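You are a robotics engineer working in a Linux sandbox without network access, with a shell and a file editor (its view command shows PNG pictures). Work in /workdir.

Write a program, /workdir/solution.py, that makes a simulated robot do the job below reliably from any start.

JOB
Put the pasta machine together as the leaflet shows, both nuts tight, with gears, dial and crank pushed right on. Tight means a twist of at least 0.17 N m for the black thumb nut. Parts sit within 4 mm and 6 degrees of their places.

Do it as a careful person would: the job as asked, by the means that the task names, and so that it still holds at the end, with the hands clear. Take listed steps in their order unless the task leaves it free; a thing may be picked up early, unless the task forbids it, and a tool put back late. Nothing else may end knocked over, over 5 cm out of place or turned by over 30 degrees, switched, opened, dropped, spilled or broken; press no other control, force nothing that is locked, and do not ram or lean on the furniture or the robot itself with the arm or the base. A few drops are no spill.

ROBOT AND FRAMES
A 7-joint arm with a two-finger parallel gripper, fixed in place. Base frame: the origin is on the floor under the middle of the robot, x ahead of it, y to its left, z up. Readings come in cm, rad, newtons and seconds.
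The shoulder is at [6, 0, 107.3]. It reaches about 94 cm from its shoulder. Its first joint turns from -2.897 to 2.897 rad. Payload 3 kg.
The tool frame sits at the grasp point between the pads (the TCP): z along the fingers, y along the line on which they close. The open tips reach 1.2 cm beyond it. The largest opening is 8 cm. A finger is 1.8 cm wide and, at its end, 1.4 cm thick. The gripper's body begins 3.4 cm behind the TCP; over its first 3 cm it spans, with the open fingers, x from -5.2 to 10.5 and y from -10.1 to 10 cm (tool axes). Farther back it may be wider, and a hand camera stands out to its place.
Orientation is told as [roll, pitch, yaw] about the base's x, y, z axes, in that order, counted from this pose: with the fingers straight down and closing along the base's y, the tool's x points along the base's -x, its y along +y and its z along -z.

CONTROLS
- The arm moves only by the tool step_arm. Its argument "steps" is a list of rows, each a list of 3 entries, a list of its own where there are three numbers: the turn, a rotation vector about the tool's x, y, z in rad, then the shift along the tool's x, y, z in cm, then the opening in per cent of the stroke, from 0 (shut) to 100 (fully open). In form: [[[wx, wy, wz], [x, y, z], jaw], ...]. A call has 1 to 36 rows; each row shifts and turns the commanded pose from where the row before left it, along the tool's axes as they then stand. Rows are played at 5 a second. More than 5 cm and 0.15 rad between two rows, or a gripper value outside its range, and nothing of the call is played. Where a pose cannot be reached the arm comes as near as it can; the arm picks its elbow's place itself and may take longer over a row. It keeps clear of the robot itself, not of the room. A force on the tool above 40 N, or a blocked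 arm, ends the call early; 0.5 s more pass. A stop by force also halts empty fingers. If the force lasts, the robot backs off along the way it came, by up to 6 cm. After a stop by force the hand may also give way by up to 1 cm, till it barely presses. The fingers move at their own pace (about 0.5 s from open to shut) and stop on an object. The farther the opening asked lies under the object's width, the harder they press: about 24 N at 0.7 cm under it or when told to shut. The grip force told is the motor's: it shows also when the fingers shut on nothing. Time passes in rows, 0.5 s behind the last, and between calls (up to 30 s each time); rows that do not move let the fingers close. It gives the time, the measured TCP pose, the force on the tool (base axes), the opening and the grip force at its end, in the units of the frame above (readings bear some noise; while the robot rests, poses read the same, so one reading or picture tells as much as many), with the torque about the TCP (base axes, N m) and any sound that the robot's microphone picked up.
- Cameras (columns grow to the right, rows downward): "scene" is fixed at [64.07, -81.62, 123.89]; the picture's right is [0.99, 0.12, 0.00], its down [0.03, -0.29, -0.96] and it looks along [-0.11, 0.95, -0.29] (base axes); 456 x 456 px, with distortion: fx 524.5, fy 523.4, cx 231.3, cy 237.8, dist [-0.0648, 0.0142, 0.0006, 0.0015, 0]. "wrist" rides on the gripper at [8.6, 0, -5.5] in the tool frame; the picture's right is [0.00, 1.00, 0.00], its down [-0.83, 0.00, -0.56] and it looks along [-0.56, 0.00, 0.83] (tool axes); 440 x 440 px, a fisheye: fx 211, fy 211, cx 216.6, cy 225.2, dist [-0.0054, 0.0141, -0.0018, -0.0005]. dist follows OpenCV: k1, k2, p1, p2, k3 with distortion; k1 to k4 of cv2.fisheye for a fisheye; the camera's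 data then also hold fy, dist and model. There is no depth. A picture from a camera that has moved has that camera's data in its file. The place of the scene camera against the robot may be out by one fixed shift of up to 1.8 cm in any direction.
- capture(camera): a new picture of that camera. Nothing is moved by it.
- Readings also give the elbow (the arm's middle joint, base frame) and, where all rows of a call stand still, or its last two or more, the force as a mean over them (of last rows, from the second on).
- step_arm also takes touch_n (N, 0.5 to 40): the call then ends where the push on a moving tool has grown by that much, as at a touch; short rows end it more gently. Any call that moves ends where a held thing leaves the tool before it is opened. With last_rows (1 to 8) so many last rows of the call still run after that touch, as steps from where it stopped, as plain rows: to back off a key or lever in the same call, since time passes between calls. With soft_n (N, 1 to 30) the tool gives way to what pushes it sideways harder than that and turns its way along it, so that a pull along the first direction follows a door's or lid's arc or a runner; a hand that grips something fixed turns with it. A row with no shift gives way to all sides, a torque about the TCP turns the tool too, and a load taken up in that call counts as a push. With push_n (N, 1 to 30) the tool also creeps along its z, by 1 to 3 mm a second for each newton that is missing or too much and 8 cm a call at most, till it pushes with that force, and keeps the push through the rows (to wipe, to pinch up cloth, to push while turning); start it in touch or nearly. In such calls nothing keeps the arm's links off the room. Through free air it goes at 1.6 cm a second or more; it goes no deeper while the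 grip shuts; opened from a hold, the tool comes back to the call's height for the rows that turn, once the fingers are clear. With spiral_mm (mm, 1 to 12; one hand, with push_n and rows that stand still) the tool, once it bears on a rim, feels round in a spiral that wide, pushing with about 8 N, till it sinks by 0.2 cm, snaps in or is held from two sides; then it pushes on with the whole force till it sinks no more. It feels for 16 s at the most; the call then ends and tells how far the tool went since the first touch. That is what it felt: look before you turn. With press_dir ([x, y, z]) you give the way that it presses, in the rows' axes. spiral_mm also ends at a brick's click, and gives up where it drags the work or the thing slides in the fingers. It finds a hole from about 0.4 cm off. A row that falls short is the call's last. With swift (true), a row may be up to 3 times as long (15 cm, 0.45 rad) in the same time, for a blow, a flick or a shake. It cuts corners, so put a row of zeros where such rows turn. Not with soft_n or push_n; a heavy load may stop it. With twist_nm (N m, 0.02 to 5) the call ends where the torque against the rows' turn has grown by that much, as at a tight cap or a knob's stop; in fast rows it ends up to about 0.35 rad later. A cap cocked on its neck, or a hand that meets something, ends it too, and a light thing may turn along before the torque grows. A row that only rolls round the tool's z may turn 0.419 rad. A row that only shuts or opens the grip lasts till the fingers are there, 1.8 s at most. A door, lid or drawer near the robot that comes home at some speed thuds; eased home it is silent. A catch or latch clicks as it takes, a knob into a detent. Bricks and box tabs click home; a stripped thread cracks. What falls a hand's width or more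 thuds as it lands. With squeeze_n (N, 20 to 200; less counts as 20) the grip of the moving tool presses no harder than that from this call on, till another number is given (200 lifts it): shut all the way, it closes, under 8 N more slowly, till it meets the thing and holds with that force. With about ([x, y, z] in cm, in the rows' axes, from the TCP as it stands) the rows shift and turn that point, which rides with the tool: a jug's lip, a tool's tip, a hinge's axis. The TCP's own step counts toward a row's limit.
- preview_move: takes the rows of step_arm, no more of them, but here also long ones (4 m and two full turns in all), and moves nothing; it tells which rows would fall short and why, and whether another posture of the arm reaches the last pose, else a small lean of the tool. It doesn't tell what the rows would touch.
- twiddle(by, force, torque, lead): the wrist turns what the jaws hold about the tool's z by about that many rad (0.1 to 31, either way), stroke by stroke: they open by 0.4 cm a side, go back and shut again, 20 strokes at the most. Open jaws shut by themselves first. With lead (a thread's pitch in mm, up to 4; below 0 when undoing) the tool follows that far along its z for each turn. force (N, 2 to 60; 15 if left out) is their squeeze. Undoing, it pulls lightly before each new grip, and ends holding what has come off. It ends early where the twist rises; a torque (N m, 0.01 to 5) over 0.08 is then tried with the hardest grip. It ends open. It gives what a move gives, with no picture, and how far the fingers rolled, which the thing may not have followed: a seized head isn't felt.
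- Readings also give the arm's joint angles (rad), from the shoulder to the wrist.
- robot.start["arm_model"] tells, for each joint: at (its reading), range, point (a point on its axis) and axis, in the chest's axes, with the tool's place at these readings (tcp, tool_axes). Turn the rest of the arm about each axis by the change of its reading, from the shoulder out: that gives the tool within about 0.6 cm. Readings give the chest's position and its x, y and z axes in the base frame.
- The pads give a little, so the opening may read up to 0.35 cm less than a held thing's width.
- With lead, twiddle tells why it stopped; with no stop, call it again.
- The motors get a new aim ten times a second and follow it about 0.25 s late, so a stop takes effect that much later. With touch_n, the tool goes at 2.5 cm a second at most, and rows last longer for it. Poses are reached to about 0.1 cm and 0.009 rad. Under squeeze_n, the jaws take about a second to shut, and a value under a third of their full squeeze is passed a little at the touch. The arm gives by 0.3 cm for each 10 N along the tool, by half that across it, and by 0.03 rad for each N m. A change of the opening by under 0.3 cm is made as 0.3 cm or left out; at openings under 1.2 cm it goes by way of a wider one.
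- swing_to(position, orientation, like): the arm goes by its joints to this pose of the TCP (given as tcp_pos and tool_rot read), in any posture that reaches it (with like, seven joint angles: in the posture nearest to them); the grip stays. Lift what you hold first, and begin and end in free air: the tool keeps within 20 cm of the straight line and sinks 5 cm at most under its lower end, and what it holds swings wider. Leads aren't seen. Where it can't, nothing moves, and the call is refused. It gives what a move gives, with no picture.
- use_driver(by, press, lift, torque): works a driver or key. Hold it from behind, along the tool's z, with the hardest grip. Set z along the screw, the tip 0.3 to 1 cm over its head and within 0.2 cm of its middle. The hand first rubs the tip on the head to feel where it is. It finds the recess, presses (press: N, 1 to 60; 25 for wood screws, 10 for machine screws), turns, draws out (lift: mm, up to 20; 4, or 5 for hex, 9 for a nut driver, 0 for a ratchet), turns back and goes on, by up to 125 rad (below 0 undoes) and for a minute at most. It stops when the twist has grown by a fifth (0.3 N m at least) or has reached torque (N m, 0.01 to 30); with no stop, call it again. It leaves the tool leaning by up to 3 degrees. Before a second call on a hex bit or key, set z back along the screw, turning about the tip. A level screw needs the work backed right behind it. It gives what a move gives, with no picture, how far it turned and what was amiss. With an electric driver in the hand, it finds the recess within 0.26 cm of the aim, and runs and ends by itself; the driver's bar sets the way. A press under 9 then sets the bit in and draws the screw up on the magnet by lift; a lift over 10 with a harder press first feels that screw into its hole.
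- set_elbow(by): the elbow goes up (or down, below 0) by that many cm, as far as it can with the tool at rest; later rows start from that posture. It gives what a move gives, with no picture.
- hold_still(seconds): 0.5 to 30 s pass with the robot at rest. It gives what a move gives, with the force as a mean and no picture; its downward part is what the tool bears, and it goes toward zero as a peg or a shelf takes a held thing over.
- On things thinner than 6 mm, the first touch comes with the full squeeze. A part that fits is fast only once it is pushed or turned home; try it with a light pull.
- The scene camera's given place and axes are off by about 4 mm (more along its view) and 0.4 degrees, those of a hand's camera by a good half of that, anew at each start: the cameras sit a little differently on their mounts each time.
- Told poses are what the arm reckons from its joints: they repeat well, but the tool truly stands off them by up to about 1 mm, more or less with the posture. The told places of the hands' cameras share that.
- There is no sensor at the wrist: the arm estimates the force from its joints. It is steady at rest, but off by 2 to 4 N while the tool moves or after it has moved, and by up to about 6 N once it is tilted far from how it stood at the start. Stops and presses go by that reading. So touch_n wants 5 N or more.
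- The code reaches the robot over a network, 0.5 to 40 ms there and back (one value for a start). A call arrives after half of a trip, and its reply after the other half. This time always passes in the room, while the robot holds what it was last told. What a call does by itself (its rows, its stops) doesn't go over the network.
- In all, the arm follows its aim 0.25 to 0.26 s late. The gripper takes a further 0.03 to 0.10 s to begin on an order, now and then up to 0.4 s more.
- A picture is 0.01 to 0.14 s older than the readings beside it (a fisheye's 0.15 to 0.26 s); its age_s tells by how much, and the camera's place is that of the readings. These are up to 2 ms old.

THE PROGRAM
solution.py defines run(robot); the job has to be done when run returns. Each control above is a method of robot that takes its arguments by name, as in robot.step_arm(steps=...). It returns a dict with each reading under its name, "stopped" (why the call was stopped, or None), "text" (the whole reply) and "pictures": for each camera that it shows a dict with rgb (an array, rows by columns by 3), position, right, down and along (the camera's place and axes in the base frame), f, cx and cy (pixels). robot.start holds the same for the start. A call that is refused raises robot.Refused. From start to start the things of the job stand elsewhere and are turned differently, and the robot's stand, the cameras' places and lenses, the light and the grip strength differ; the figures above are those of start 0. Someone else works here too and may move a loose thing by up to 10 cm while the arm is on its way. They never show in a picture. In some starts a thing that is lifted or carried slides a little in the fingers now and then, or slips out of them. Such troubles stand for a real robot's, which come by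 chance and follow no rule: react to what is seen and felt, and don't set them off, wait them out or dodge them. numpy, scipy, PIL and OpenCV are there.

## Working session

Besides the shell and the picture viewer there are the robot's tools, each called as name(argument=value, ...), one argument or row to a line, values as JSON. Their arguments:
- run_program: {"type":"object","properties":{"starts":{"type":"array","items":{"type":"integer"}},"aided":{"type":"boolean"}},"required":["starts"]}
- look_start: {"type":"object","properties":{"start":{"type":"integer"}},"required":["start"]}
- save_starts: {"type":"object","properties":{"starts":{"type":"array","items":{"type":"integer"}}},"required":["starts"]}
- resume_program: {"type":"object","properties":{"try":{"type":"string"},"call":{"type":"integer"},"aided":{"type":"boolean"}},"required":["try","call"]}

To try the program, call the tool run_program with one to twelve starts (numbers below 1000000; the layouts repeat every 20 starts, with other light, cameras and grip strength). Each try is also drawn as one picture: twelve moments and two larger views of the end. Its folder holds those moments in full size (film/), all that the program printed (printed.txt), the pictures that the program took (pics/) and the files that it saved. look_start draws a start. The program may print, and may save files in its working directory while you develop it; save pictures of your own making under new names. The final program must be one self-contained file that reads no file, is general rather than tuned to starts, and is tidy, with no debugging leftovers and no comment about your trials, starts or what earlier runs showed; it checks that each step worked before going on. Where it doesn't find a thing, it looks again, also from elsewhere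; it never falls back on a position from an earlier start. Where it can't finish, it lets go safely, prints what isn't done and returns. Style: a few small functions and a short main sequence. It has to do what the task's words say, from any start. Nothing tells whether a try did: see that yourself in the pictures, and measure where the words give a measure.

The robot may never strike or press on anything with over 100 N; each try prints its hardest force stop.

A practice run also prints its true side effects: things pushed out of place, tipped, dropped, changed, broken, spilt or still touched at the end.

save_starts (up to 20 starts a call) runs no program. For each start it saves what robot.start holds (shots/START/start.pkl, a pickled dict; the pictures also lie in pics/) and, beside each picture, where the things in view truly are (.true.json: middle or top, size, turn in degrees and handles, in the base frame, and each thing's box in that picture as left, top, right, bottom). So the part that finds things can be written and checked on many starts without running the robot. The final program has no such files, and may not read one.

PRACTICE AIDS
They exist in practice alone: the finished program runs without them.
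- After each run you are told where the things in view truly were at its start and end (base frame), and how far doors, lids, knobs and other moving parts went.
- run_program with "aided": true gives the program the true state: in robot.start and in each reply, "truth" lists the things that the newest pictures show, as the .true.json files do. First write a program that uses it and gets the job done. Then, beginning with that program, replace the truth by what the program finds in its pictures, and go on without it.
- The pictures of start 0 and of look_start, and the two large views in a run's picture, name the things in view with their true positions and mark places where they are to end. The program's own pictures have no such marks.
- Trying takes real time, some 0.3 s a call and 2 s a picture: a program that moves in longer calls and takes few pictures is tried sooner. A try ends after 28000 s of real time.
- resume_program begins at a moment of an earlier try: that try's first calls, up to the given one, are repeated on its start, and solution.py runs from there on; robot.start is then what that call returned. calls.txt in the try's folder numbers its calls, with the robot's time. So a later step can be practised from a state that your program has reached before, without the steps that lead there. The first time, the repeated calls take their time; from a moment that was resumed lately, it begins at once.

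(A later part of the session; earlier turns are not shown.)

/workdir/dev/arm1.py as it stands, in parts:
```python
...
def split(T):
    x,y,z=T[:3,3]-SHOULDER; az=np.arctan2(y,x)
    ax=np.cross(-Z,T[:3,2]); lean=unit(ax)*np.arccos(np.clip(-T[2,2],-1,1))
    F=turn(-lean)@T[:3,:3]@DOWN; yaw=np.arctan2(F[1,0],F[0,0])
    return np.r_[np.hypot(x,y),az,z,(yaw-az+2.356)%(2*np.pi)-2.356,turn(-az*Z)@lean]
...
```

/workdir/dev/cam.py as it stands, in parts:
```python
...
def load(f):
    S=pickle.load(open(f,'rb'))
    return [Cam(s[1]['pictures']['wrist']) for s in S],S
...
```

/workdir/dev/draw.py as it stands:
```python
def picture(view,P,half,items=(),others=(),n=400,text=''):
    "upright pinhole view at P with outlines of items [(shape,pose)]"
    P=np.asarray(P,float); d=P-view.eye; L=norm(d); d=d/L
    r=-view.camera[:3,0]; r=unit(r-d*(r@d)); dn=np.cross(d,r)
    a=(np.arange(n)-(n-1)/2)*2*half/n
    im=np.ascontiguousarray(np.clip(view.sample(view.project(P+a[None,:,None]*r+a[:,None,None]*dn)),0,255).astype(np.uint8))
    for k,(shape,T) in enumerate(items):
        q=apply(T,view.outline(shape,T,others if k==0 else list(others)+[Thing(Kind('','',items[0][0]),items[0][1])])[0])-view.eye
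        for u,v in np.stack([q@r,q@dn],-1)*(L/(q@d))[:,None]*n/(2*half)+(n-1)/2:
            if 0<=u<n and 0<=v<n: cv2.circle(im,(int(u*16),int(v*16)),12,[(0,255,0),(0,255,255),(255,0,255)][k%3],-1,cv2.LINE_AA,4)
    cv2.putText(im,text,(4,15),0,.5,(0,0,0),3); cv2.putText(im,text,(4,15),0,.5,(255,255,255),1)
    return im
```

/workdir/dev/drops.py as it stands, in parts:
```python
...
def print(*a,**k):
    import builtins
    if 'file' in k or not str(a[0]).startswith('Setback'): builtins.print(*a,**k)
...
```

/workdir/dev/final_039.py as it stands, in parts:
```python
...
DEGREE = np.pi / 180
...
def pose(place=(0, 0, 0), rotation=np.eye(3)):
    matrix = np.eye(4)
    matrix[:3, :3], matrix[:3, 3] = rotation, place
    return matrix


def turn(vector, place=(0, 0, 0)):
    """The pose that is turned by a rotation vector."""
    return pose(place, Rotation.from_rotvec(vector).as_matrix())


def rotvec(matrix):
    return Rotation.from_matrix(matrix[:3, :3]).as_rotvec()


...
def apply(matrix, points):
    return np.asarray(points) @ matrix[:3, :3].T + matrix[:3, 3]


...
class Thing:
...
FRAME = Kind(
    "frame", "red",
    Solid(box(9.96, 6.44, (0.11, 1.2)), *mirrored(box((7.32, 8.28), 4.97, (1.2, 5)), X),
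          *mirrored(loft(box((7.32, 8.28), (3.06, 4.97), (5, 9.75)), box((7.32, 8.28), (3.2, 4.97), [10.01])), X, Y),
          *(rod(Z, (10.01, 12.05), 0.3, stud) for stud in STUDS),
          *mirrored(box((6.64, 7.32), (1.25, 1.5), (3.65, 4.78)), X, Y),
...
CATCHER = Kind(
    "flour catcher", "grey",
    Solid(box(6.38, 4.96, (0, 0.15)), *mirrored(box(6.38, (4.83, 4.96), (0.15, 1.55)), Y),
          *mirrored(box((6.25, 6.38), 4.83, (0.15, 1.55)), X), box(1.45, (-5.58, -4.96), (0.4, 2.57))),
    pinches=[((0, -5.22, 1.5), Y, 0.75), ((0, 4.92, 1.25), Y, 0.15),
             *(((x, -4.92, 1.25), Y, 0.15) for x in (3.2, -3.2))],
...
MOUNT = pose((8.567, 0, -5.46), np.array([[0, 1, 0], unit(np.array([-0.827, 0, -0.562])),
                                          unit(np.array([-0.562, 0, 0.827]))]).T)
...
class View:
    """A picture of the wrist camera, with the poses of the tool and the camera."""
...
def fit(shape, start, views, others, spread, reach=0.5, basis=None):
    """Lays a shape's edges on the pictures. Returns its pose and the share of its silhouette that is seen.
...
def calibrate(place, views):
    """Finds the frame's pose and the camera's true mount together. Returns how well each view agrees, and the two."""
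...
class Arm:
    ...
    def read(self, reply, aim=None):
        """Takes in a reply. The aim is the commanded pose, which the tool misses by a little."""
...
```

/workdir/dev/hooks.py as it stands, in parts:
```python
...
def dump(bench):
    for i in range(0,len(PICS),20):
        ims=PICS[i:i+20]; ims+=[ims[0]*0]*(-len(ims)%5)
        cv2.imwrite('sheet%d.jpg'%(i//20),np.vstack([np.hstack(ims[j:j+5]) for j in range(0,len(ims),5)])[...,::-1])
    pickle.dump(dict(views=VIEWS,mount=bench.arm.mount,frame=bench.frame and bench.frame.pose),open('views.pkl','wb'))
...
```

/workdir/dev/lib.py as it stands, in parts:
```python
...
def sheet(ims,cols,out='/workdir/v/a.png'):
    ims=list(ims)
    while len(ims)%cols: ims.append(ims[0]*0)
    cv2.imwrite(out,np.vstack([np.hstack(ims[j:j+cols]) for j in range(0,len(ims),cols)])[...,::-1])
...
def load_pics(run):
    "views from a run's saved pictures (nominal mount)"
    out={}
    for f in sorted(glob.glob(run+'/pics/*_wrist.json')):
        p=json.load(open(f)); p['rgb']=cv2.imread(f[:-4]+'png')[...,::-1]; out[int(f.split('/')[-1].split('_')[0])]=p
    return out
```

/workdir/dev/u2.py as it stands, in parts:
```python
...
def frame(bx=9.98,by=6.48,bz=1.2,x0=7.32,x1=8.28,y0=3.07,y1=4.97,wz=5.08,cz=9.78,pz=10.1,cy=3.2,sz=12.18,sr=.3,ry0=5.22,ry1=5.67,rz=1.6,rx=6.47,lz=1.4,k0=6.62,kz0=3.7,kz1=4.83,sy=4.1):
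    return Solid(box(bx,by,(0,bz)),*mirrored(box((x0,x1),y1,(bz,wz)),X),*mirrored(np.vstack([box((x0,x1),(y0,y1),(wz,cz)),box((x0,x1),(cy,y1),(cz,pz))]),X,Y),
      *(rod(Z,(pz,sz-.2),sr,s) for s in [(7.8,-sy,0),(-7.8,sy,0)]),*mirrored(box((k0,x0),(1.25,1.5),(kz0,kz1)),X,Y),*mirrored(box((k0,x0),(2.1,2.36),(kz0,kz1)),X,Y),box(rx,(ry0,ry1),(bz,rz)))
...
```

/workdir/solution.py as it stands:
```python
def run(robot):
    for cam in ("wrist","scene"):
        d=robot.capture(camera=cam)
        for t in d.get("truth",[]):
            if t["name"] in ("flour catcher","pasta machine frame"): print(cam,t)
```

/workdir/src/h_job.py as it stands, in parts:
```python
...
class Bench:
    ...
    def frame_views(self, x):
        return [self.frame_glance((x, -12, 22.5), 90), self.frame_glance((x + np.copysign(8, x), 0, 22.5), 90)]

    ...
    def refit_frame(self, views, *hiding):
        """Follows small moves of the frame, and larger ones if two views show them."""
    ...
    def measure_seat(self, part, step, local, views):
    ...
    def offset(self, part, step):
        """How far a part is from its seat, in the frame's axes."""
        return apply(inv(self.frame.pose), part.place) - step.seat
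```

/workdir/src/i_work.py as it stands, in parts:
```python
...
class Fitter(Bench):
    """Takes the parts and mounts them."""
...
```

```bash
cd /workdir; cp dev/final_039.py solution.py; cat > dev/w4.py <<'E'
exec(open('/workdir/dev/lib.py').read())
P=load_pics('runs/039_start613'); ns=sorted(P)
views=[View(P[n],8,MOUNT) for n in ns[2:7]]
sc,place,mount=calibrate(turn(Z*-92*DEGREE,(65.3,5.9,74.5)),views); print(np.round(sc,2),place[:3,3],np.degrees(rotvec(place)))
F=Thing(FRAME,place); ims=[]
for pair,y in (((67,69),-3.6),((79,82),0)):
    vs=[View(P[n],8,mount) for n in pair]
    for sp in ([0.1]*3+[0.01]*3,[.3,.3,.3,.04,.04,.03]):
        T,s=fit(CATCHER.shape,place@pose((0,y,1.2)),vs,[F],sp,.4); L=inv(place)@T; print(pair,L[:3,3],np.degrees(rotvec(L)),s)
    ims+=[picture(v,T[:3,3],9,[(CATCHER.shape,T)],[F],560,str(n)) for v,n in zip(vs,pair)]
ims.append(picture(View(P[59],.2,mount),apply(place,(5,-2,1.5)),6,[],[],560,'59'))
ims.append(picture(View(P[ns[16]],8,mount),place[:3,3],10,[],[],560,'empty'))
sheet(ims,3)
E
python3 dev/w4.py; grep -h -A14 "^STEP 0 " runs/037_start500/log.txt | cut -c1-220; grep -h "track flour\|INSPECT flour" runs/037*/log.txt | cut -c1-150
```

```text
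[0.91 0.77 0.83 0.73 0.86] [65.289  5.886 74.417] [  0.039  -0.018 -91.791]
(67, 69) [ 0.049 -3.615  1.284] [ 0.117 -0.468  0.112] 0.7784894779580569
(67, 69) [ 0.059 -3.615  1.331] [ 0.358 -1.939  0.136] 0.8482471348681173
(79, 82) [0.016 0.009 1.319] [-0.086 -0.163  0.317] 0.6683792190438123
(79, 82) [ 0.037 -0.017  1.434] [-0.043 -1.786  0.291] 0.7169772748488182
STEP 0 flour catcher real 592 cpu 98
 plan flour catcher w 0.75 tcp in part [-0.   -5.22  1.8 ] picktilt 0 room 0.46 lean [-0. -0.] cam [1. 0.] end [-0.  -3.6  1.2]
   33 t94 16  [54.63 51.89 91.92] F [ 2.1 -1.4 -0.1] w 7.99 0.0  q [ 0.59  0.68  0.28  1.5  -0.21  0.99  0.01]
   35 t96 8  [45.79 62.41 91.56] F [ 3.1 -0.8 -1.8] w 7.99 0.0  q [ 0.79  0.79  0.29  1.32 -0.24  1.06  0.21]
 locate flour catcher [51.87 59.62 75.3 ] sc 0.95 tilt 0.0
 plan flour catcher w 0.75 tcp in part [-0.   -5.22  1.8 ] picktilt 0 room 0.59 lean [-0. -0.] cam [1. 0.] end [-0.  -3.6  1.2]
   37 t104 16  [48.23 55.89 90.86] F [ 3.1 -0.1 -0.8] w 1.91 0.0  q [ 0.49  0.72  0.54  1.55 -0.42  0.98 -1.2 ]
   38 t109 12 8 [48.25 55.95 81.1 ] F [ 3.2 -1.4  0. ] w 1.91 0.0  q [ 0.53  0.88  0.47  1.54 -0.49  0.84 -1.17]
   40 t111 5 8 [48.18 55.93 78.28] F [ 3.3 -0.2  0.4] w 1.91 0.1  q [ 0.55  0.93  0.45  1.53 -0.51  0.8  -1.16]
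   41 t112 4 8 [48.24 56.01 77.13] F [ 1.8 -0.2 -0.7] w 1.91 0.0  q [ 0.55  0.95  0.45  1.51 -0.51  0.79 -1.16]
   42 t114 5  [48.25 56.02 77.16] F [ 1.9  0.7 -0.2] w 0.86 35.2  q [ 0.55  0.95  0.45  1.52 -0.51  0.79 -1.16]
   43 t116 6 25 [48.18 55.97 80.05] F [ 1.3  0.1 -2.5] w 0.86 34.7  q [ 0.54  0.9   0.47  1.54 -0.49  0.83 -1.17]
   44 t121 22  [38.52 37.18 91.52] F [ 2.6  0.  -3.2] w 0.86 35.0  q [ 0.1   0.12  0.74  2.41 -0.12  0.65 -1.58]
   45 t125 10 8 [38.48 37.21 84.11] F [ 0.4 -1.4  0.5] w 0.86 35.8  q [ 0.2   0.33  0.6   2.41 -0.39  0.49 -1.4 ]
 track flour catcher [-0.07 -3.65  7.64] [0.  0.1 0.1] hold [-0.08 -5.22  1.9 ] frame [43.56 44.43 74.6 ] sc 0.66 0.78
 track flour catcher [-0.07 -3.65  7.64] [0.  0.1 0.1] hold [-0.08 -5.22  1.9 ] frame [43.56 44.43 74.6 ] sc 0.66 0.78
 track flour catcher [ 0.02 -3.53  5.36] [-0.1 -0.3  0.1] hold [-0.1  -5.23  1.92] frame [43.56 44.42 74.6 ] sc 0.68 0.73
 INSPECT flour catcher off [ 0.13 -3.69 -0.13] [0.5 0.6 0. ] sc 0.78 0.85 [43.6  44.42 74.6 ] 
 INSPECT flour catcher off [-0.12 -0.07 -0.12] [0.4 0.2 0.1] sc 0.71 0.86 [44.02 45.   74.6 ] 
 track flour catcher [-0.01 -3.66  7.78] [0.1 0.2 0.1] hold [ 3.21 -4.91  1.77] frame [ 38.08 -26.13  74.55] sc 0.75 0.84
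 track flour catcher [-0.03 -3.65  5.44] [0.1 0.2 0.1] hold [ 3.21 -4.9   1.75] frame [ 38.09 -26.15  74.55] sc 0.74 0.75
 INSPECT flour catcher off [-0.06 -3.55  0.16] [ 0.3  0.3 -0.1] sc 0.69 0.90 [ 38.03 -26.12  74.55] 
 INSPECT flour catcher off [-0.04 -0.05  0.2 ] [0.6 0.2 0.1] sc 0.72 0.88 [ 38.12 -26.26  74.55] 
 track flour catcher [-0.09 -3.64  7.78] [0.1 0.2 0.2] hold [-0.04 -5.22  1.91] frame [36.91 32.55 74.5 ] sc 0.66 0.84
 track flour catcher [-0.02 -3.65  5.46] [0.1 0.3 0.2] hold [-0.03 -5.22  1.89] frame [36.9  32.52 74.5 ] sc 0.66 0.75
 INSPECT flour catcher off [ 0.01 -3.56  0.  ] [ 0.7  0.3 -0. ] sc 0.69 0.87 [36.91 32.55 74.5 ] 
 INSPECT flour catcher off [-0.13 -0.16 -0.11] [ 0.6  0.4 -0.5] sc 0.55 0.36 [36.92 32.53 74.5 ] 
 track flour catcher [ 0.04 -3.68  7.63] [-0.1  0.2  0.2] hold [-3.22 -4.91  2.  ] frame [52.57 38.1  74.51] sc 0.77 0.87
 track flour catcher [ 0.05 -3.57  5.37] [0.2 0.1 0.1] hold [-3.22 -4.91  2.  ] frame [52.57 38.1  74.51] sc 0.76 0.85
 INSPECT flour catcher off [-0.03 -3.65 -0.01] [ 0.1  0.2 -0.1] sc 0.64 0.92 [52.57 38.1  74.52] 
 INSPECT flour catcher off [-0.01 -0.11 -0.02] [-0.4  0.4  0. ] sc 0.67 0.93 [53.13 38.41 74.52] 
 track flour catcher [ 0.04 -3.63  7.59] [-0.3  0.  -0.1] hold [-0.38 -5.19  2.05] frame [52.86 40.01 74.43] sc 0.54 0.76
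 track flour catcher [ 0.03 -3.67  5.49] [ 0.  -0.1 -0.2] hold [-0.38 -5.18  2.05] frame [52.87 40.01 74.43] sc 0.55 0.75
 INSPECT flour catcher off [-0.12 -3.32  0.01] [ 0.9  0.2 -0. ] sc 0.73 0.84 [52.88 39.99 74.43] 
 INSPECT flour catcher off [ 0.21 -0.2  -0.03] [ 0.5  0.2 -0.1] sc 0.63 0.82 [53.53 40.52 74.43] 
 track flour catcher [ 0.04 -3.71  7.72] [-0.3 -0.2 -0.1] hold [-3.3  -4.93  1.87] frame [40.98 34.97 74.46] sc 0.64 0.71
 track flour catcher [ 0.08 -3.62  5.48] [ 0.2  0.2 -0.1] hold [-3.31 -4.93  1.85] frame [41.   34.99 74.46] sc 0.54 0.67
 INSPECT flour catcher off [ 0.02 -3.56  0.15] [ 0.6  0.2 -0.1] sc 0.48 0.76 [40.96 35.03 74.46] 
 INSPECT flour catcher off [-0.02 -0.08  0.08] [1.  0.3 0. ] sc 0.41 0.77 [41.7  35.41 74.46] 
 track flour catcher [ 0.05 -3.6   7.71] [-0.1  0.2  0.3] hold [ 3.2  -4.9   1.69] frame [34.36 33.02 74.54] sc 0.68 0.85
 track flour catcher [-0.04 -3.62  5.59] [-0.1  0.   0. ] hold [ 3.16 -4.89  1.53] frame [34.35 33.02 74.54] sc 0.77 0.73
 INSPECT flour catcher off [-0.07 -3.52  0.12] [-0.   0.3 -0.3] sc 0.61 0.90 [34.33 32.98 74.55] 
 INSPECT flour catcher off [-0.08 -0.11  0.17] [ 0.1  0.4 -0.1] sc 0.67 0.86 [34.92 33.3  74.55] 
 track flour catcher [-0.14 -3.63  7.62] [-0.  -0.1 -0.1] hold [-0.57 -5.2   1.95] frame [39.72 39.43 74.53] sc 0.68 0.80
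 track flour catcher [ 0.05 -3.6   5.34] [-0.  -0.  -0.3] hold [-0.56 -5.19  1.95] frame [39.71 39.42 74.53] sc 0.64 0.79
 INSPECT flour catcher off [ 0.06 -3.54  0.15] [ 0.5 -0.7 -0.1] sc 0.63 0.86 [39.76 39.4  74.53] 
 INSPECT flour catcher off [-0.2   0.11  0.02] [ 0.4 -0.6 -0.5] sc 0.53 0.38 [39.76 39.47 74.53] 
 track flour catcher [ 0.08 -3.58  7.75] [ 0.1 -0.2  0.3] hold [-3.11 -4.91  1.96] frame [43.95 -0.4  74.49] sc 0.69 0.84
 track flour catcher [-0.06 -3.62  5.5 ] [-0.1 -0.3 -0.1] hold [-3.15 -4.9   1.99] frame [43.95 -0.38 74.49] sc 0.68 0.71
 INSPECT flour catcher off [-0.07 -3.57  0.02] [-0.4 -0.3 -0.3] sc 0.69 0.92 [43.96 -0.43 74.49] 
 INSPECT flour catcher off [-0.08 -0.13 -0.01] [-0.7  0.1  0. ] sc 0.75 0.88 [44.59 -0.57 74.49] 
 track flour catcher [-0.05 -3.64  7.64] [-0.1  0.1 -0.2] hold [-0.11 -5.21  1.9 ] frame [52.84 29.47 74.56] sc 0.53 0.77
 track flour catcher [-0.05 -3.63  5.29] [-0.1  0.  -0.1] hold [-0.13 -5.2   1.91] frame [52.83 29.46 74.56] sc 0.53 0.80
 INSPECT flour catcher off [ 0.22 -3.6  -0.13] [ 0.6  0.1 -0.1] sc 0.72 0.87 [52.86 29.44 74.56] 
 INSPECT flour catcher off [ 0.15 -0.07 -0.12] [ 0.3  0.  -0.3] sc 0.71 0.88 [53.3  29.84 74.56] 
 track flour catcher [-0.05 -3.58  7.64] [0.1 0.2 0.1] hold [-3.29 -4.91  1.85] frame [36.22 40.73 74.49] sc 0.65 0.83
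 track flour catcher [-0.01 -3.6   5.37] [-0.   0.2  0.1] hold [-3.31 -4.89  1.85] frame [36.21 40.73 74.49] sc 0.67 0.80
 INSPECT flour catcher off [ 0.01 -3.54  0.07] [ 0.4  0.3 -0.1] sc 0.66 0.91 [36.2  40.72 74.49] 
 INSPECT flour catcher off [-0.02 -0.08  0.04] [0.7 0.6 0. ] sc 0.59 0.86 [36.61 41.18 74.49] 
 track flour catcher [-0.04 -3.61  7.75] [-0.1  0.1  0.3] hold [-0.43 -5.24  2.02] frame [33.21 40.5  74.53] sc 0.75 0.82
 track flour catcher [-0.01 -3.56  5.37] [0.1 0.1 0. ] hold [-0.43 -5.25  2.01] frame [33.2  40.5  74.52] sc 0.73 0.81
 INSPECT flour catcher off [-0.05 -3.85 -0.03] [ 0.6  0.7 -0.2] sc 0.70 0.85 [33.28 40.45 74.53] 
 INSPECT flour catcher off [-0.04 -0.11  0.02] [ 0.6  1.  -0.4] sc 0.78 0.85 [33.75 40.91 74.52] 
```

View /workdir/v/a.png

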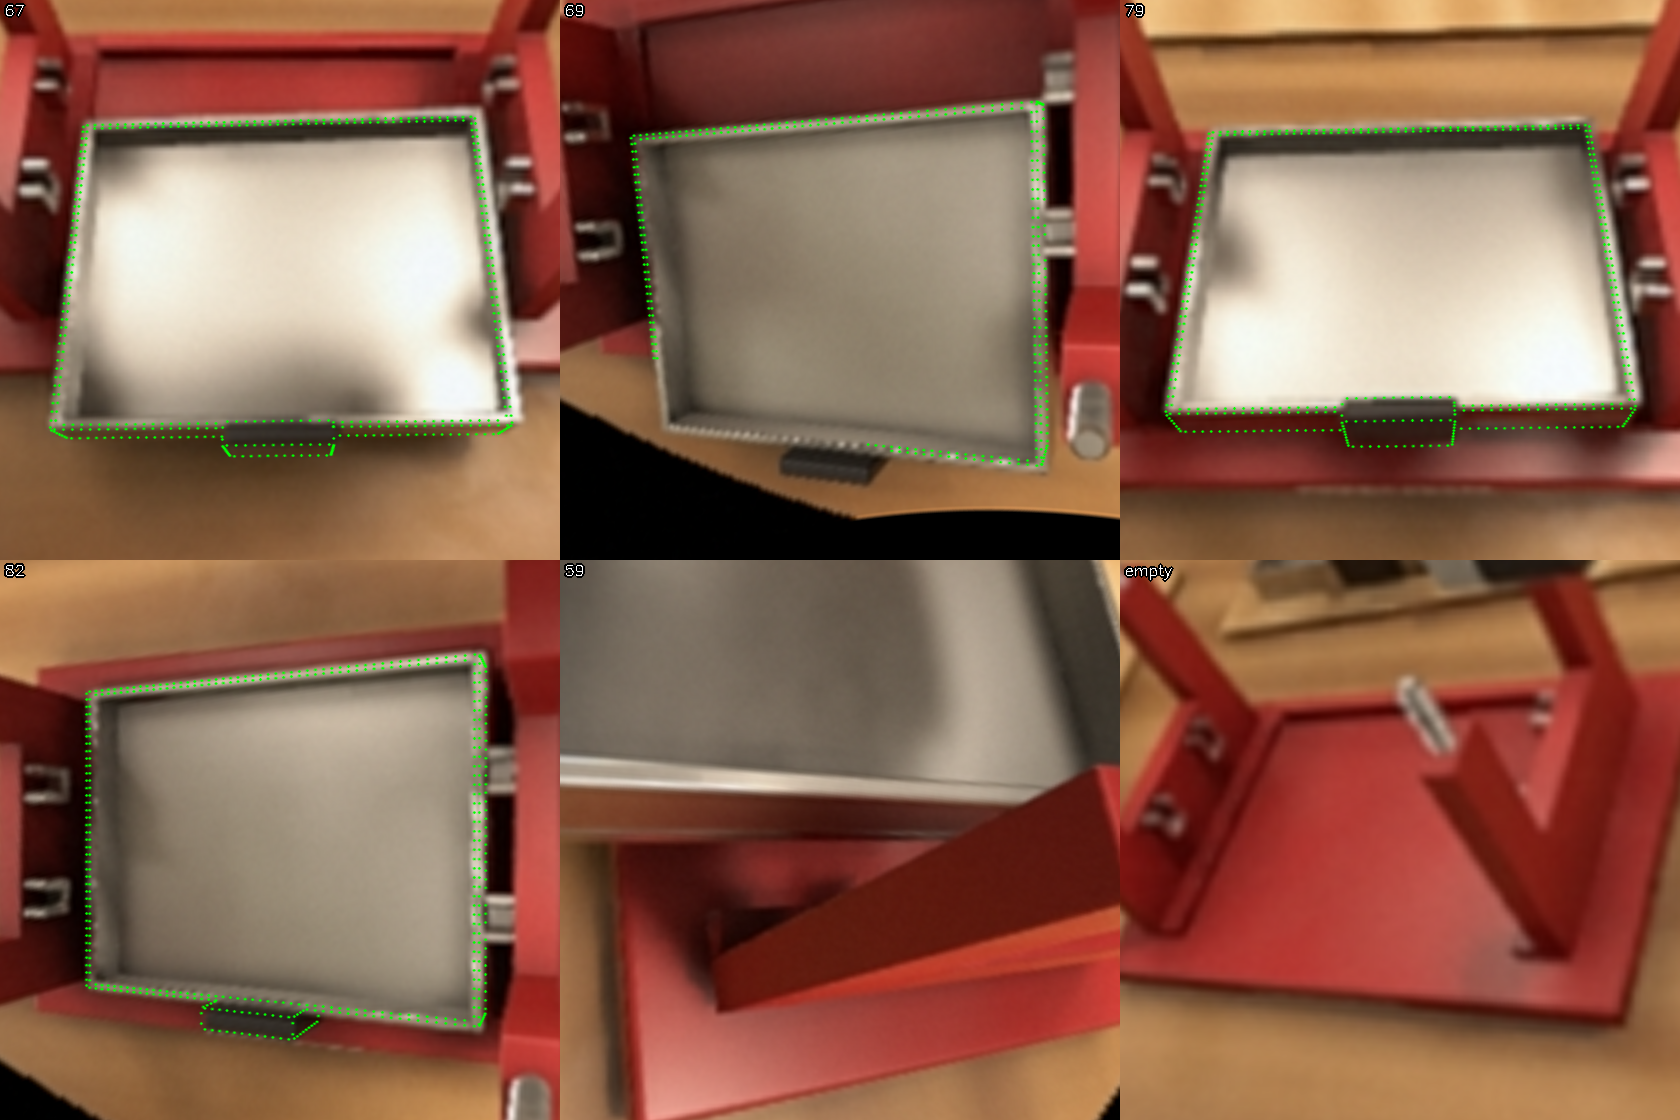

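```bash
cd /workdir; for r in runs/037_start* runs/036_start*; do [ -f $r/log.txt ] && awk '/^STEP 0 /{p=1} /^STEP 1 /{p=0} p&&/lacking/{printf "%s ",$2} END{printf "| "}' $r/log.txt; done; echo; python3 - <<'E'
import cv2,numpy as np,glob,json
def pics(s): return sorted(glob.glob(f'runs/039_start{s}/pics/*_wrist.png'),key=lambda f:int(f.split('/')[-1].split('_')[0]))
def mont(fs,out,cols=8,n=220):
    ims=[]
    for f in fs:
        im=cv2.resize(cv2.imread(f),(n,n),interpolation=cv2.INTER_AREA); cv2.putText(im,f.split('/')[-1][:3],(3,14),0,.5,(0,255,255),1); ims.append(im)
    while len(ims)%cols: ims.append(ims[0]*0)
    cv2.imwrite(out,np.vstack([np.hstack(ims[j:j+cols]) for j in range(0,len(ims),cols)]))
mont(pics(610)[17:41],'v/a.png',6,290)
f=pics(603); print(len(f)); mont(f[-104:-40],'v/b.png')
E
```

```text
-0.14 -0.14 | -0.02 -0.02 | -0.01 -0.01 | -0.09 -0.09 | -0.11 -0.11 | 0.12 0.12 | 0.10 0.10 | 0.20 0.20 | -0.02 -0.02 | -0.14 -0.14 | 0.00 0.00 | -0.15 -0.15 | 0.33 0.33 | | -0.01 -0.01 | | 0.19 0.19 | 0.14 0.14 | -0.01 -0.01 | -0.04 -0.04 | | -0.02 -0.02 | 
223
```

View /workdir/v/a.png

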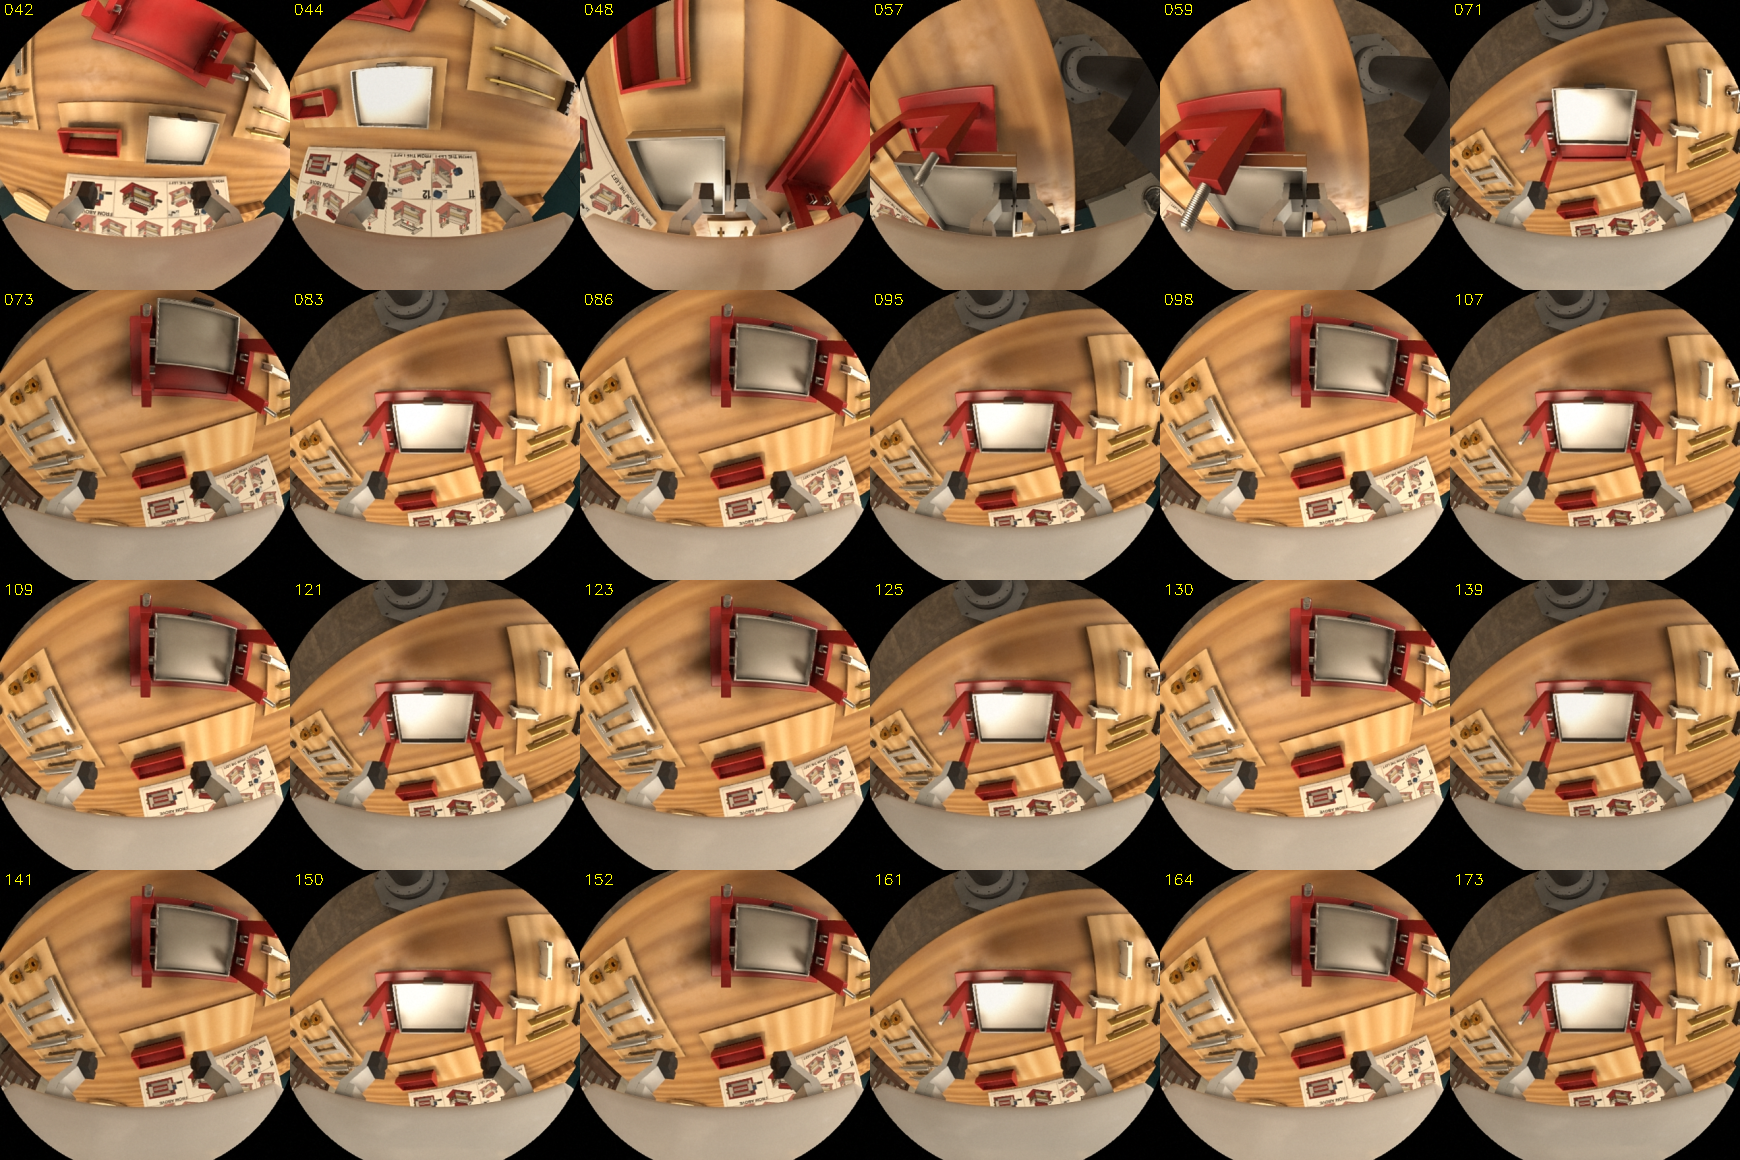

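View /workdir/v/b.png

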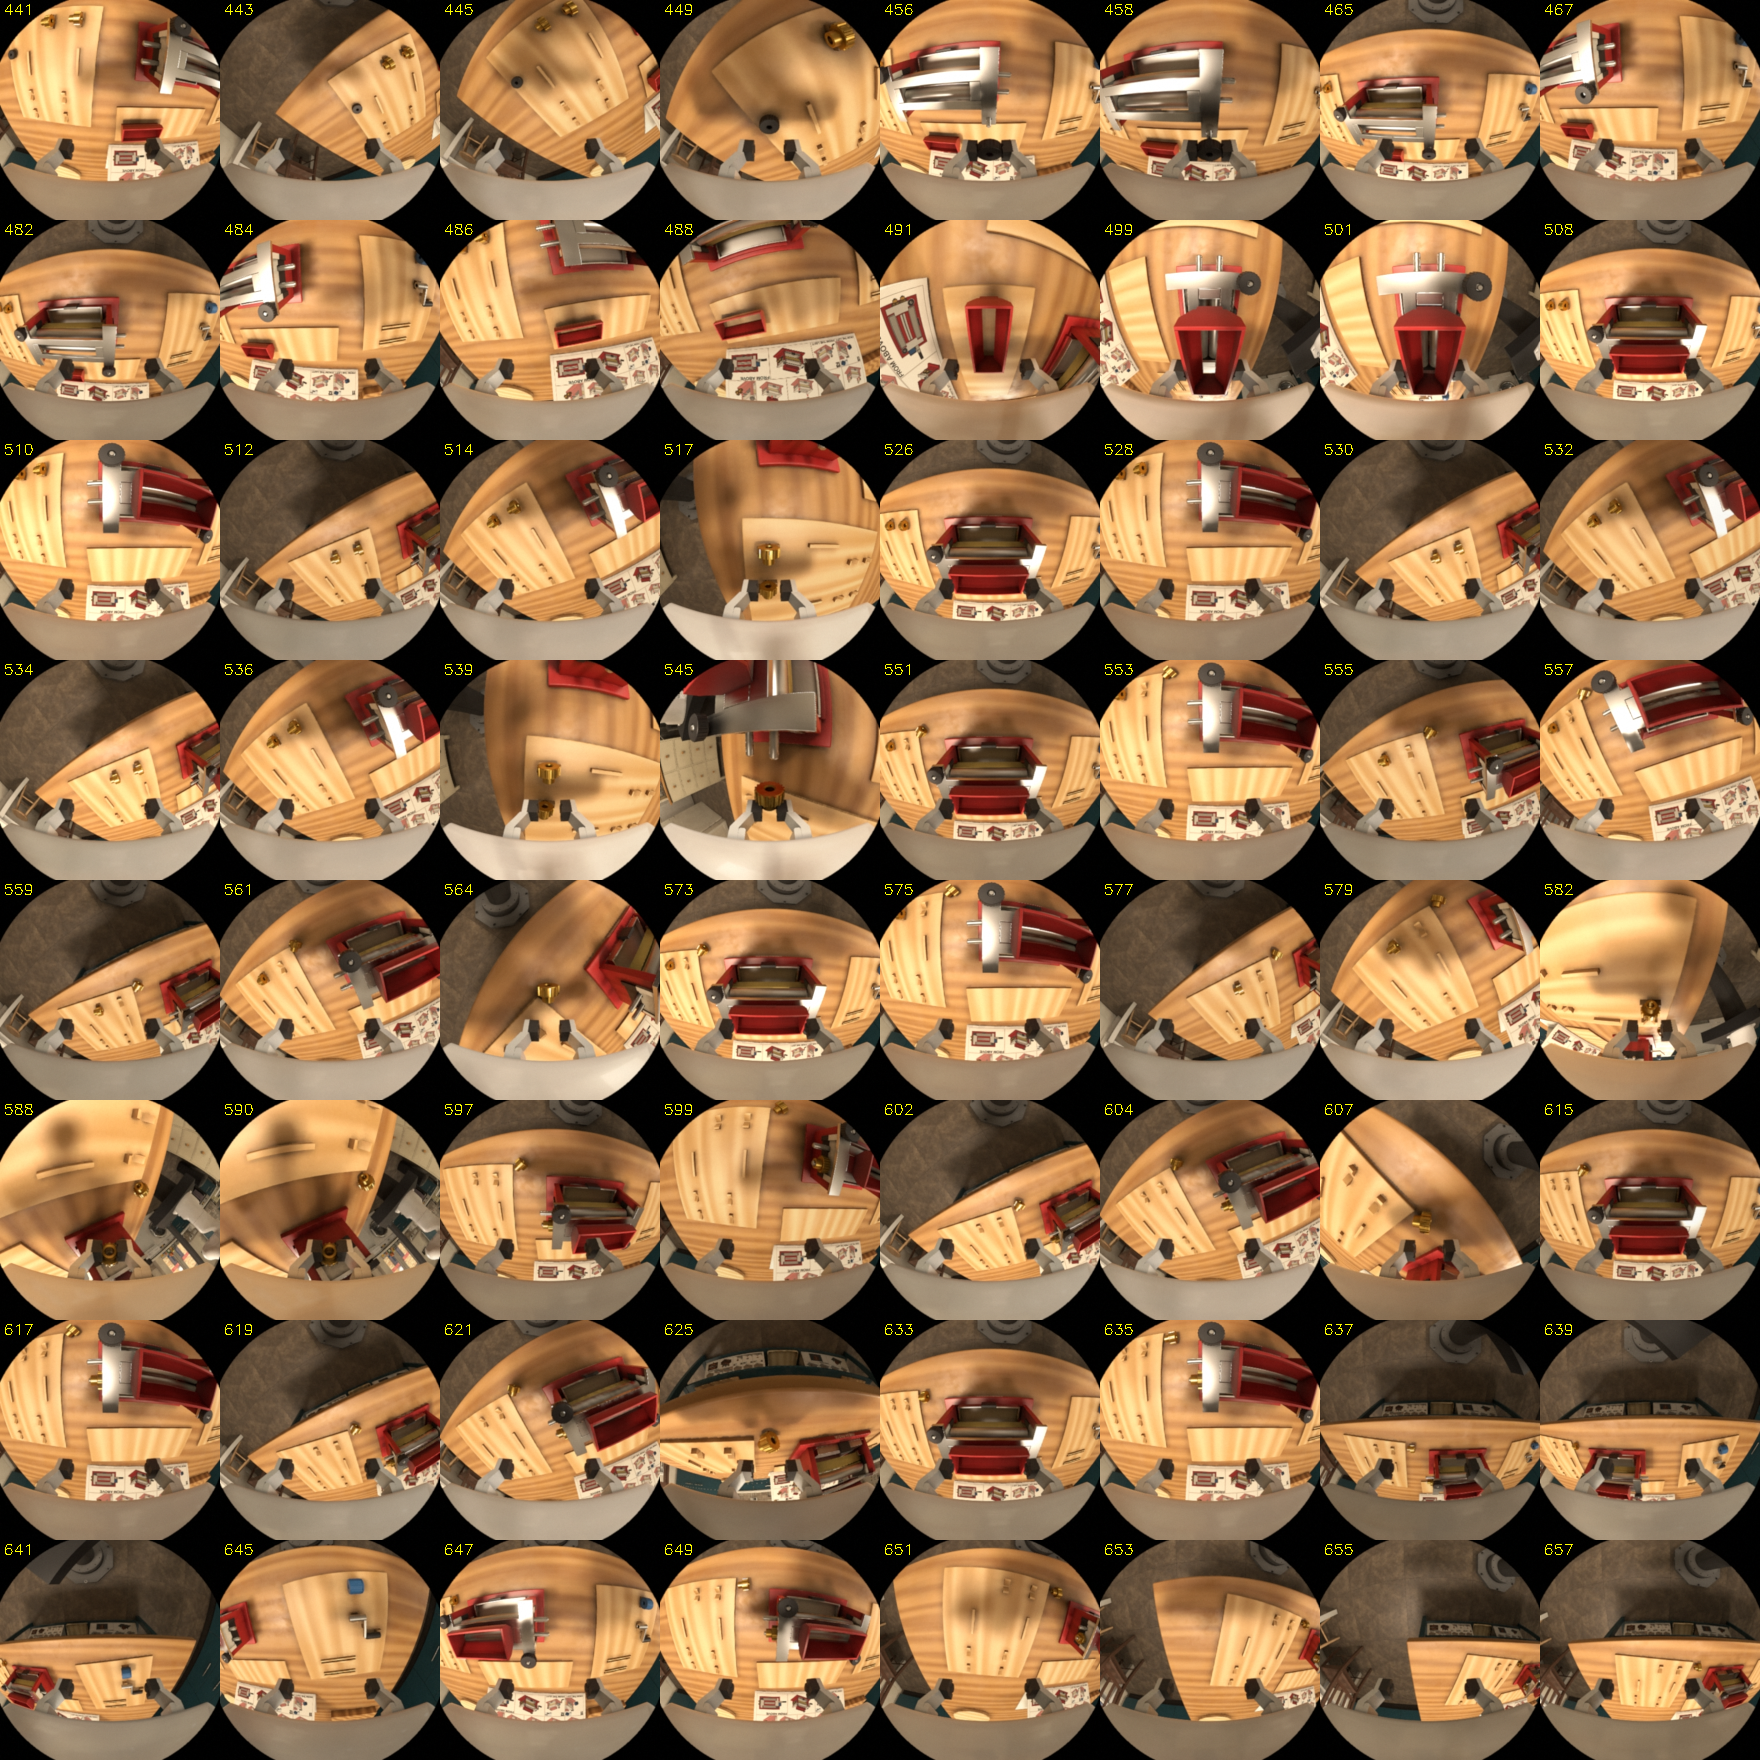

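```bash
cd /workdir; cat > dev/w5.py <<'E'
exec(open('/workdir/dev/lib.py').read())
import os
FR={603:(51.8,31.6,-45),604:(47.3,33.7,-44),605:(48.5,34.2,-63),608:(45.7,39.3,-30),609:(42.5,48.1,-44),613:(65.3,5.9,-92),615:(33.3,42.4,-47),618:(46.3,34.8,-42),601:(38,-26.2,-147),610:(40.9,35.2,-65),614:(44,-.5,-101),616:(52.9,29.5,-50)}
def setup(s):
    P=load_pics('runs/039_start%d'%s); ns=sorted(P); f='dev/m%d.pkl'%s
    if not os.path.exists(f):
        x,y,a=FR[s]; best_=None
        for k in (2,3,4):
            r=calibrate(turn(Z*a*DEGREE,(x,y,74.5)),[View(P[n],8,MOUNT) for n in ns[k:k+5]])
            if best_ is None or sum(r[0])>sum(best_[0]): best_=r
            if min(r[0])>.6: break
        print(s,np.round(best_[0],2)); pickle.dump(best_[1:],open(f,'wb'))
    return (P,ns,*pickle.load(open(f,'rb')))
def pairs_at(P,ns,place,x):
    "consecutive pictures taken as frame_views(x)"
    e1,e2=apply(place,(x,-12,22.5)),apply(place,(x+np.copysign(8,x),0,22.5))
    return [(a,b) for a,b in zip(ns,ns[1:]) if norm(P[a]['position']-e1)<2.5 and norm(P[b]['position']-e2)<2.5]
def bench(place):
    b=Fitter.__new__(Fitter); b.level=place[2,3]; b.loose=[]; b.mounted=[]; b.frame=Thing(FRAME,place.copy()); return b
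E
cat > dev/w6.py <<'E'
exec(open('/workdir/dev/w5.py').read())
for s in FR:
    P,ns,place,mount=setup(s); b=bench(place); part=Thing(CATCHER,place@pose((0,-3.6,1.2)))
    for k,pair in enumerate(pairs_at(P,ns,place,0)[:11 if s==610 else 2]):
        vs=[View(P[n],8,mount) for n in pair]; local=inv(b.frame.pose)@part.pose
        if k: local[1,3]=0
        b.refit_frame(vs,part); b.measure_seat(part,STEPS[0],local,vs); L=inv(b.frame.pose)@part.pose
        out=[]
        for roll in (0,1,-1):
            T,sc=fit(CATCHER.shape,b.frame.pose@turn(Y*roll*.047,(0,L[1,3],1.2+.3*abs(roll))),vs,[b.frame],[.15,.15,.03,.003,.003,.01],.3); out.append('%.2f y%.2f'%(sc,(inv(b.frame.pose)@T)[1,3]))
        print(s,pair,b.offset(part,STEPS[0]),np.degrees(rotvec(L)).round(1),'sc %.2f %.2f'%(part.score,b.frame.score),out,flush=True)
E
python3 dev/w6.py
```

```text
603 [0.82 0.75 0.85 0.68 0.82]
603 (67, 69) [-0.003 -3.603  0.131] [ 0.2 -0.   0.5] sc 0.54 0.82 ['0.51 y-3.59', '0.40 y-3.60', '0.61 y-3.63']
603 (79, 82) [-0.032 -0.061  0.105] [-0.2  0.1  0.3] sc 0.59 0.77 ['0.59 y-0.07', '0.49 y-0.03', '0.56 y-0.07']
604 [0.88 0.83 0.88 0.84 0.87]
604 (88, 90) [-0.016 -3.182  0.138] [0.1 0.2 0.4] sc 0.56 0.82 ['0.63 y-3.20', '0.50 y-3.19', '0.60 y-3.22']
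604 (100, 102) [ 0.018 -0.01   0.192] [ 0.  -0.2  0.4] sc 0.58 0.80 ['0.57 y0.03', '0.52 y-0.00', '0.61 y-0.05']
605 (60, 62) [ 0.015 -3.581  0.002] [ 0.   0.1 -0. ] sc 0.05 0.75 ['0.18 y-3.56', '0.20 y-3.59', '0.15 y-3.59']
605 (94, 96) [-0.026  0.014  0.1  ] [ 0.   0.1 -0.1] sc 0.36 0.86 ['0.32 y0.05', '0.31 y-0.05', '0.38 y-0.05']
608 [0.85 0.71 0.78 0.74 0.82]
608 (69, 71) [-0.038 -3.122  0.155] [ 0.1  0.1 -0.2] sc 0.72 0.80 ['0.66 y-3.12', '0.58 y-3.16', '0.62 y-3.15']
608 (81, 83) [-0.07  -0.054  0.065] [-0.1  0.4 -0.1] sc 0.58 0.79 ['0.61 y-0.05', '0.46 y-0.07', '0.65 y-0.06']
609 [0.91 0.8  0.92 0.8  0.87]
609 (66, 68) [-0.048 -3.638  0.019] [0.2 0.2 0. ] sc 0.60 0.84 ['0.54 y-3.67', '0.60 y-3.64', '0.58 y-3.69']
609 (78, 81) [-0.024 -0.016 -0.   ] [0.  0.5 0. ] sc 0.68 0.90 ['0.72 y-0.02', '0.44 y-0.01', '0.66 y-0.01']
613 [0.91 0.77 0.83 0.73 0.86]
613 (67, 69) [ 0.047 -3.594  0.081] [ 0.1 -0.4 -0.1] sc 0.82 0.84 ['0.78 y-3.59', '0.58 y-3.62', '0.68 y-3.62']
613 (79, 82) [0.049 0.028 0.175] [ 0.1 -0.7  0.1] sc 0.71 0.81 ['0.62 y0.07', '0.55 y0.02', '0.70 y0.01']
615 [0.89 0.84 0.85 0.82 0.93]
615 (79, 84) [-0.04  -3.527 -0.031] [ 0.1 -0.  -0. ] sc 0.61 0.84 ['0.59 y-3.52', '0.61 y-3.52', '0.72 y-3.51']
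615 (94, 97) [-0.043 -0.008  0.01 ] [-0.   0.1 -0. ] sc 0.72 0.83 ['0.72 y-0.01', '0.56 y-0.03', '0.75 y-0.03']
618 [0.83 0.72 0.77 0.7  0.78]
618 (67, 72) [ 0.021 -3.586  0.044] [-0.1 -0.5  0.2] sc 0.61 0.79 ['0.54 y-3.55', '0.56 y-3.53', '0.50 y-3.57']
618 (82, 84) [-0.025  0.005  0.125] [-0.  -0.7  0.5] sc 0.64 0.81 ['0.60 y0.03', '0.48 y0.03', '0.56 y-0.04']
601 [0.77 0.73 0.86 0.82 0.78]
601 (71, 73) [-0.083 -3.611 -0.01 ] [-0.4  0.3  0.2] sc 0.59 0.82 ['0.57 y-3.64', '0.64 y-3.57', '0.69 y-3.59']
601 (83, 86) [-0.144 -0.35   0.046] [-0.5  0.3  0.2] sc 0.56 0.85 ['0.33 y-0.34', '0.40 y-0.34', '0.52 y-0.32']
610 [0.86 0.81 0.88 0.82 0.87]
610 (71, 73) [-0.073 -3.643  0.021] [-0.  -0.1 -0.4] sc 0.68 0.94 ['0.65 y-3.66', '0.51 y-3.70', '0.65 y-3.70']
610 (83, 86) [-0.095  0.003  0.034] [-0.1  0.2 -0.2] sc 0.68 0.91 ['0.68 y0.01', '0.65 y-0.03', '0.66 y-0.02']
610 (95, 98) [-0.091  0.004  0.006] [-0.5  0.2 -0.2] sc 0.70 0.92 ['0.70 y0.00', '0.64 y-0.03', '0.76 y-0.04']
610 (107, 109) [-0.075  0.004 -0.009] [-0.8  0.5  0.1] sc 0.66 0.91 ['0.60 y0.01', '0.60 y-0.01', '0.74 y-0.01']
610 (121, 123) [-0.041  0.012  0.03 ] [-0.9  0.6  0.1] sc 0.72 0.92 ['0.77 y0.02', '0.62 y-0.04', '0.76 y-0.05']
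610 (125, 130) [-0.058 -0.04   0.007] [-1.3  0.8  0.3] sc 0.66 0.92 ['0.58 y-0.04', '0.62 y-0.01', '0.65 y-0.04']
610 (139, 141) [-0.069 -0.013 -0.001] [-1.3  1.   0.3] sc 0.65 0.93 ['0.60 y-0.01', '0.61 y-0.03', '0.71 y-0.04']
610 (150, 152) [-0.067 -0.013  0.015] [-1.2  0.9  0.2] sc 0.69 0.92 ['0.69 y-0.01', '0.63 y-0.04', '0.61 y-0.05']
610 (161, 164) [-0.059 -0.011 -0.001] [-1.3  0.9  0.3] sc 0.65 0.94 ['0.65 y-0.00', '0.60 y-0.02', '0.63 y-0.06']
610 (173, 175) [-0.066 -0.018 -0.003] [-1.4  0.9  0.1] sc 0.68 0.92 ['0.61 y-0.01', '0.62 y-0.04', '0.71 y-0.04']
610 (179, 181) [-0.071 -0.013  0.015] [-1.3  0.9  0.1] sc 0.66 0.90 ['0.72 y-0.01', '0.62 y-0.04', '0.70 y-0.04']
614 [0.87 0.82 0.92 0.89 0.9 ]
614 (74, 76) [-0.02  -3.63   0.018] [ 0.1  0.1 -0.2] sc 0.67 0.86 ['0.61 y-3.69', '0.57 y-3.67', '0.71 y-3.67']
614 (86, 89) [-0.056 -0.019  0.038] [-0.2  0.4 -0.2] sc 0.76 0.83 ['0.72 y-0.03', '0.60 y-0.02', '0.66 y-0.05']
616 [0.84 0.65 0.82 0.67 0.81]
616 (67, 69) [-0.076 -3.401  0.061] [0.1 0.2 0.2] sc 0.57 0.78 ['0.53 y-3.39', '0.38 y-3.43', '0.54 y-3.43']
616 (79, 84) [-0.09  -0.062  0.012] [-0.1  0.5  0.2] sc 0.52 0.76 ['0.53 y-0.06', '0.41 y-0.08', '0.60 y-0.09']
```

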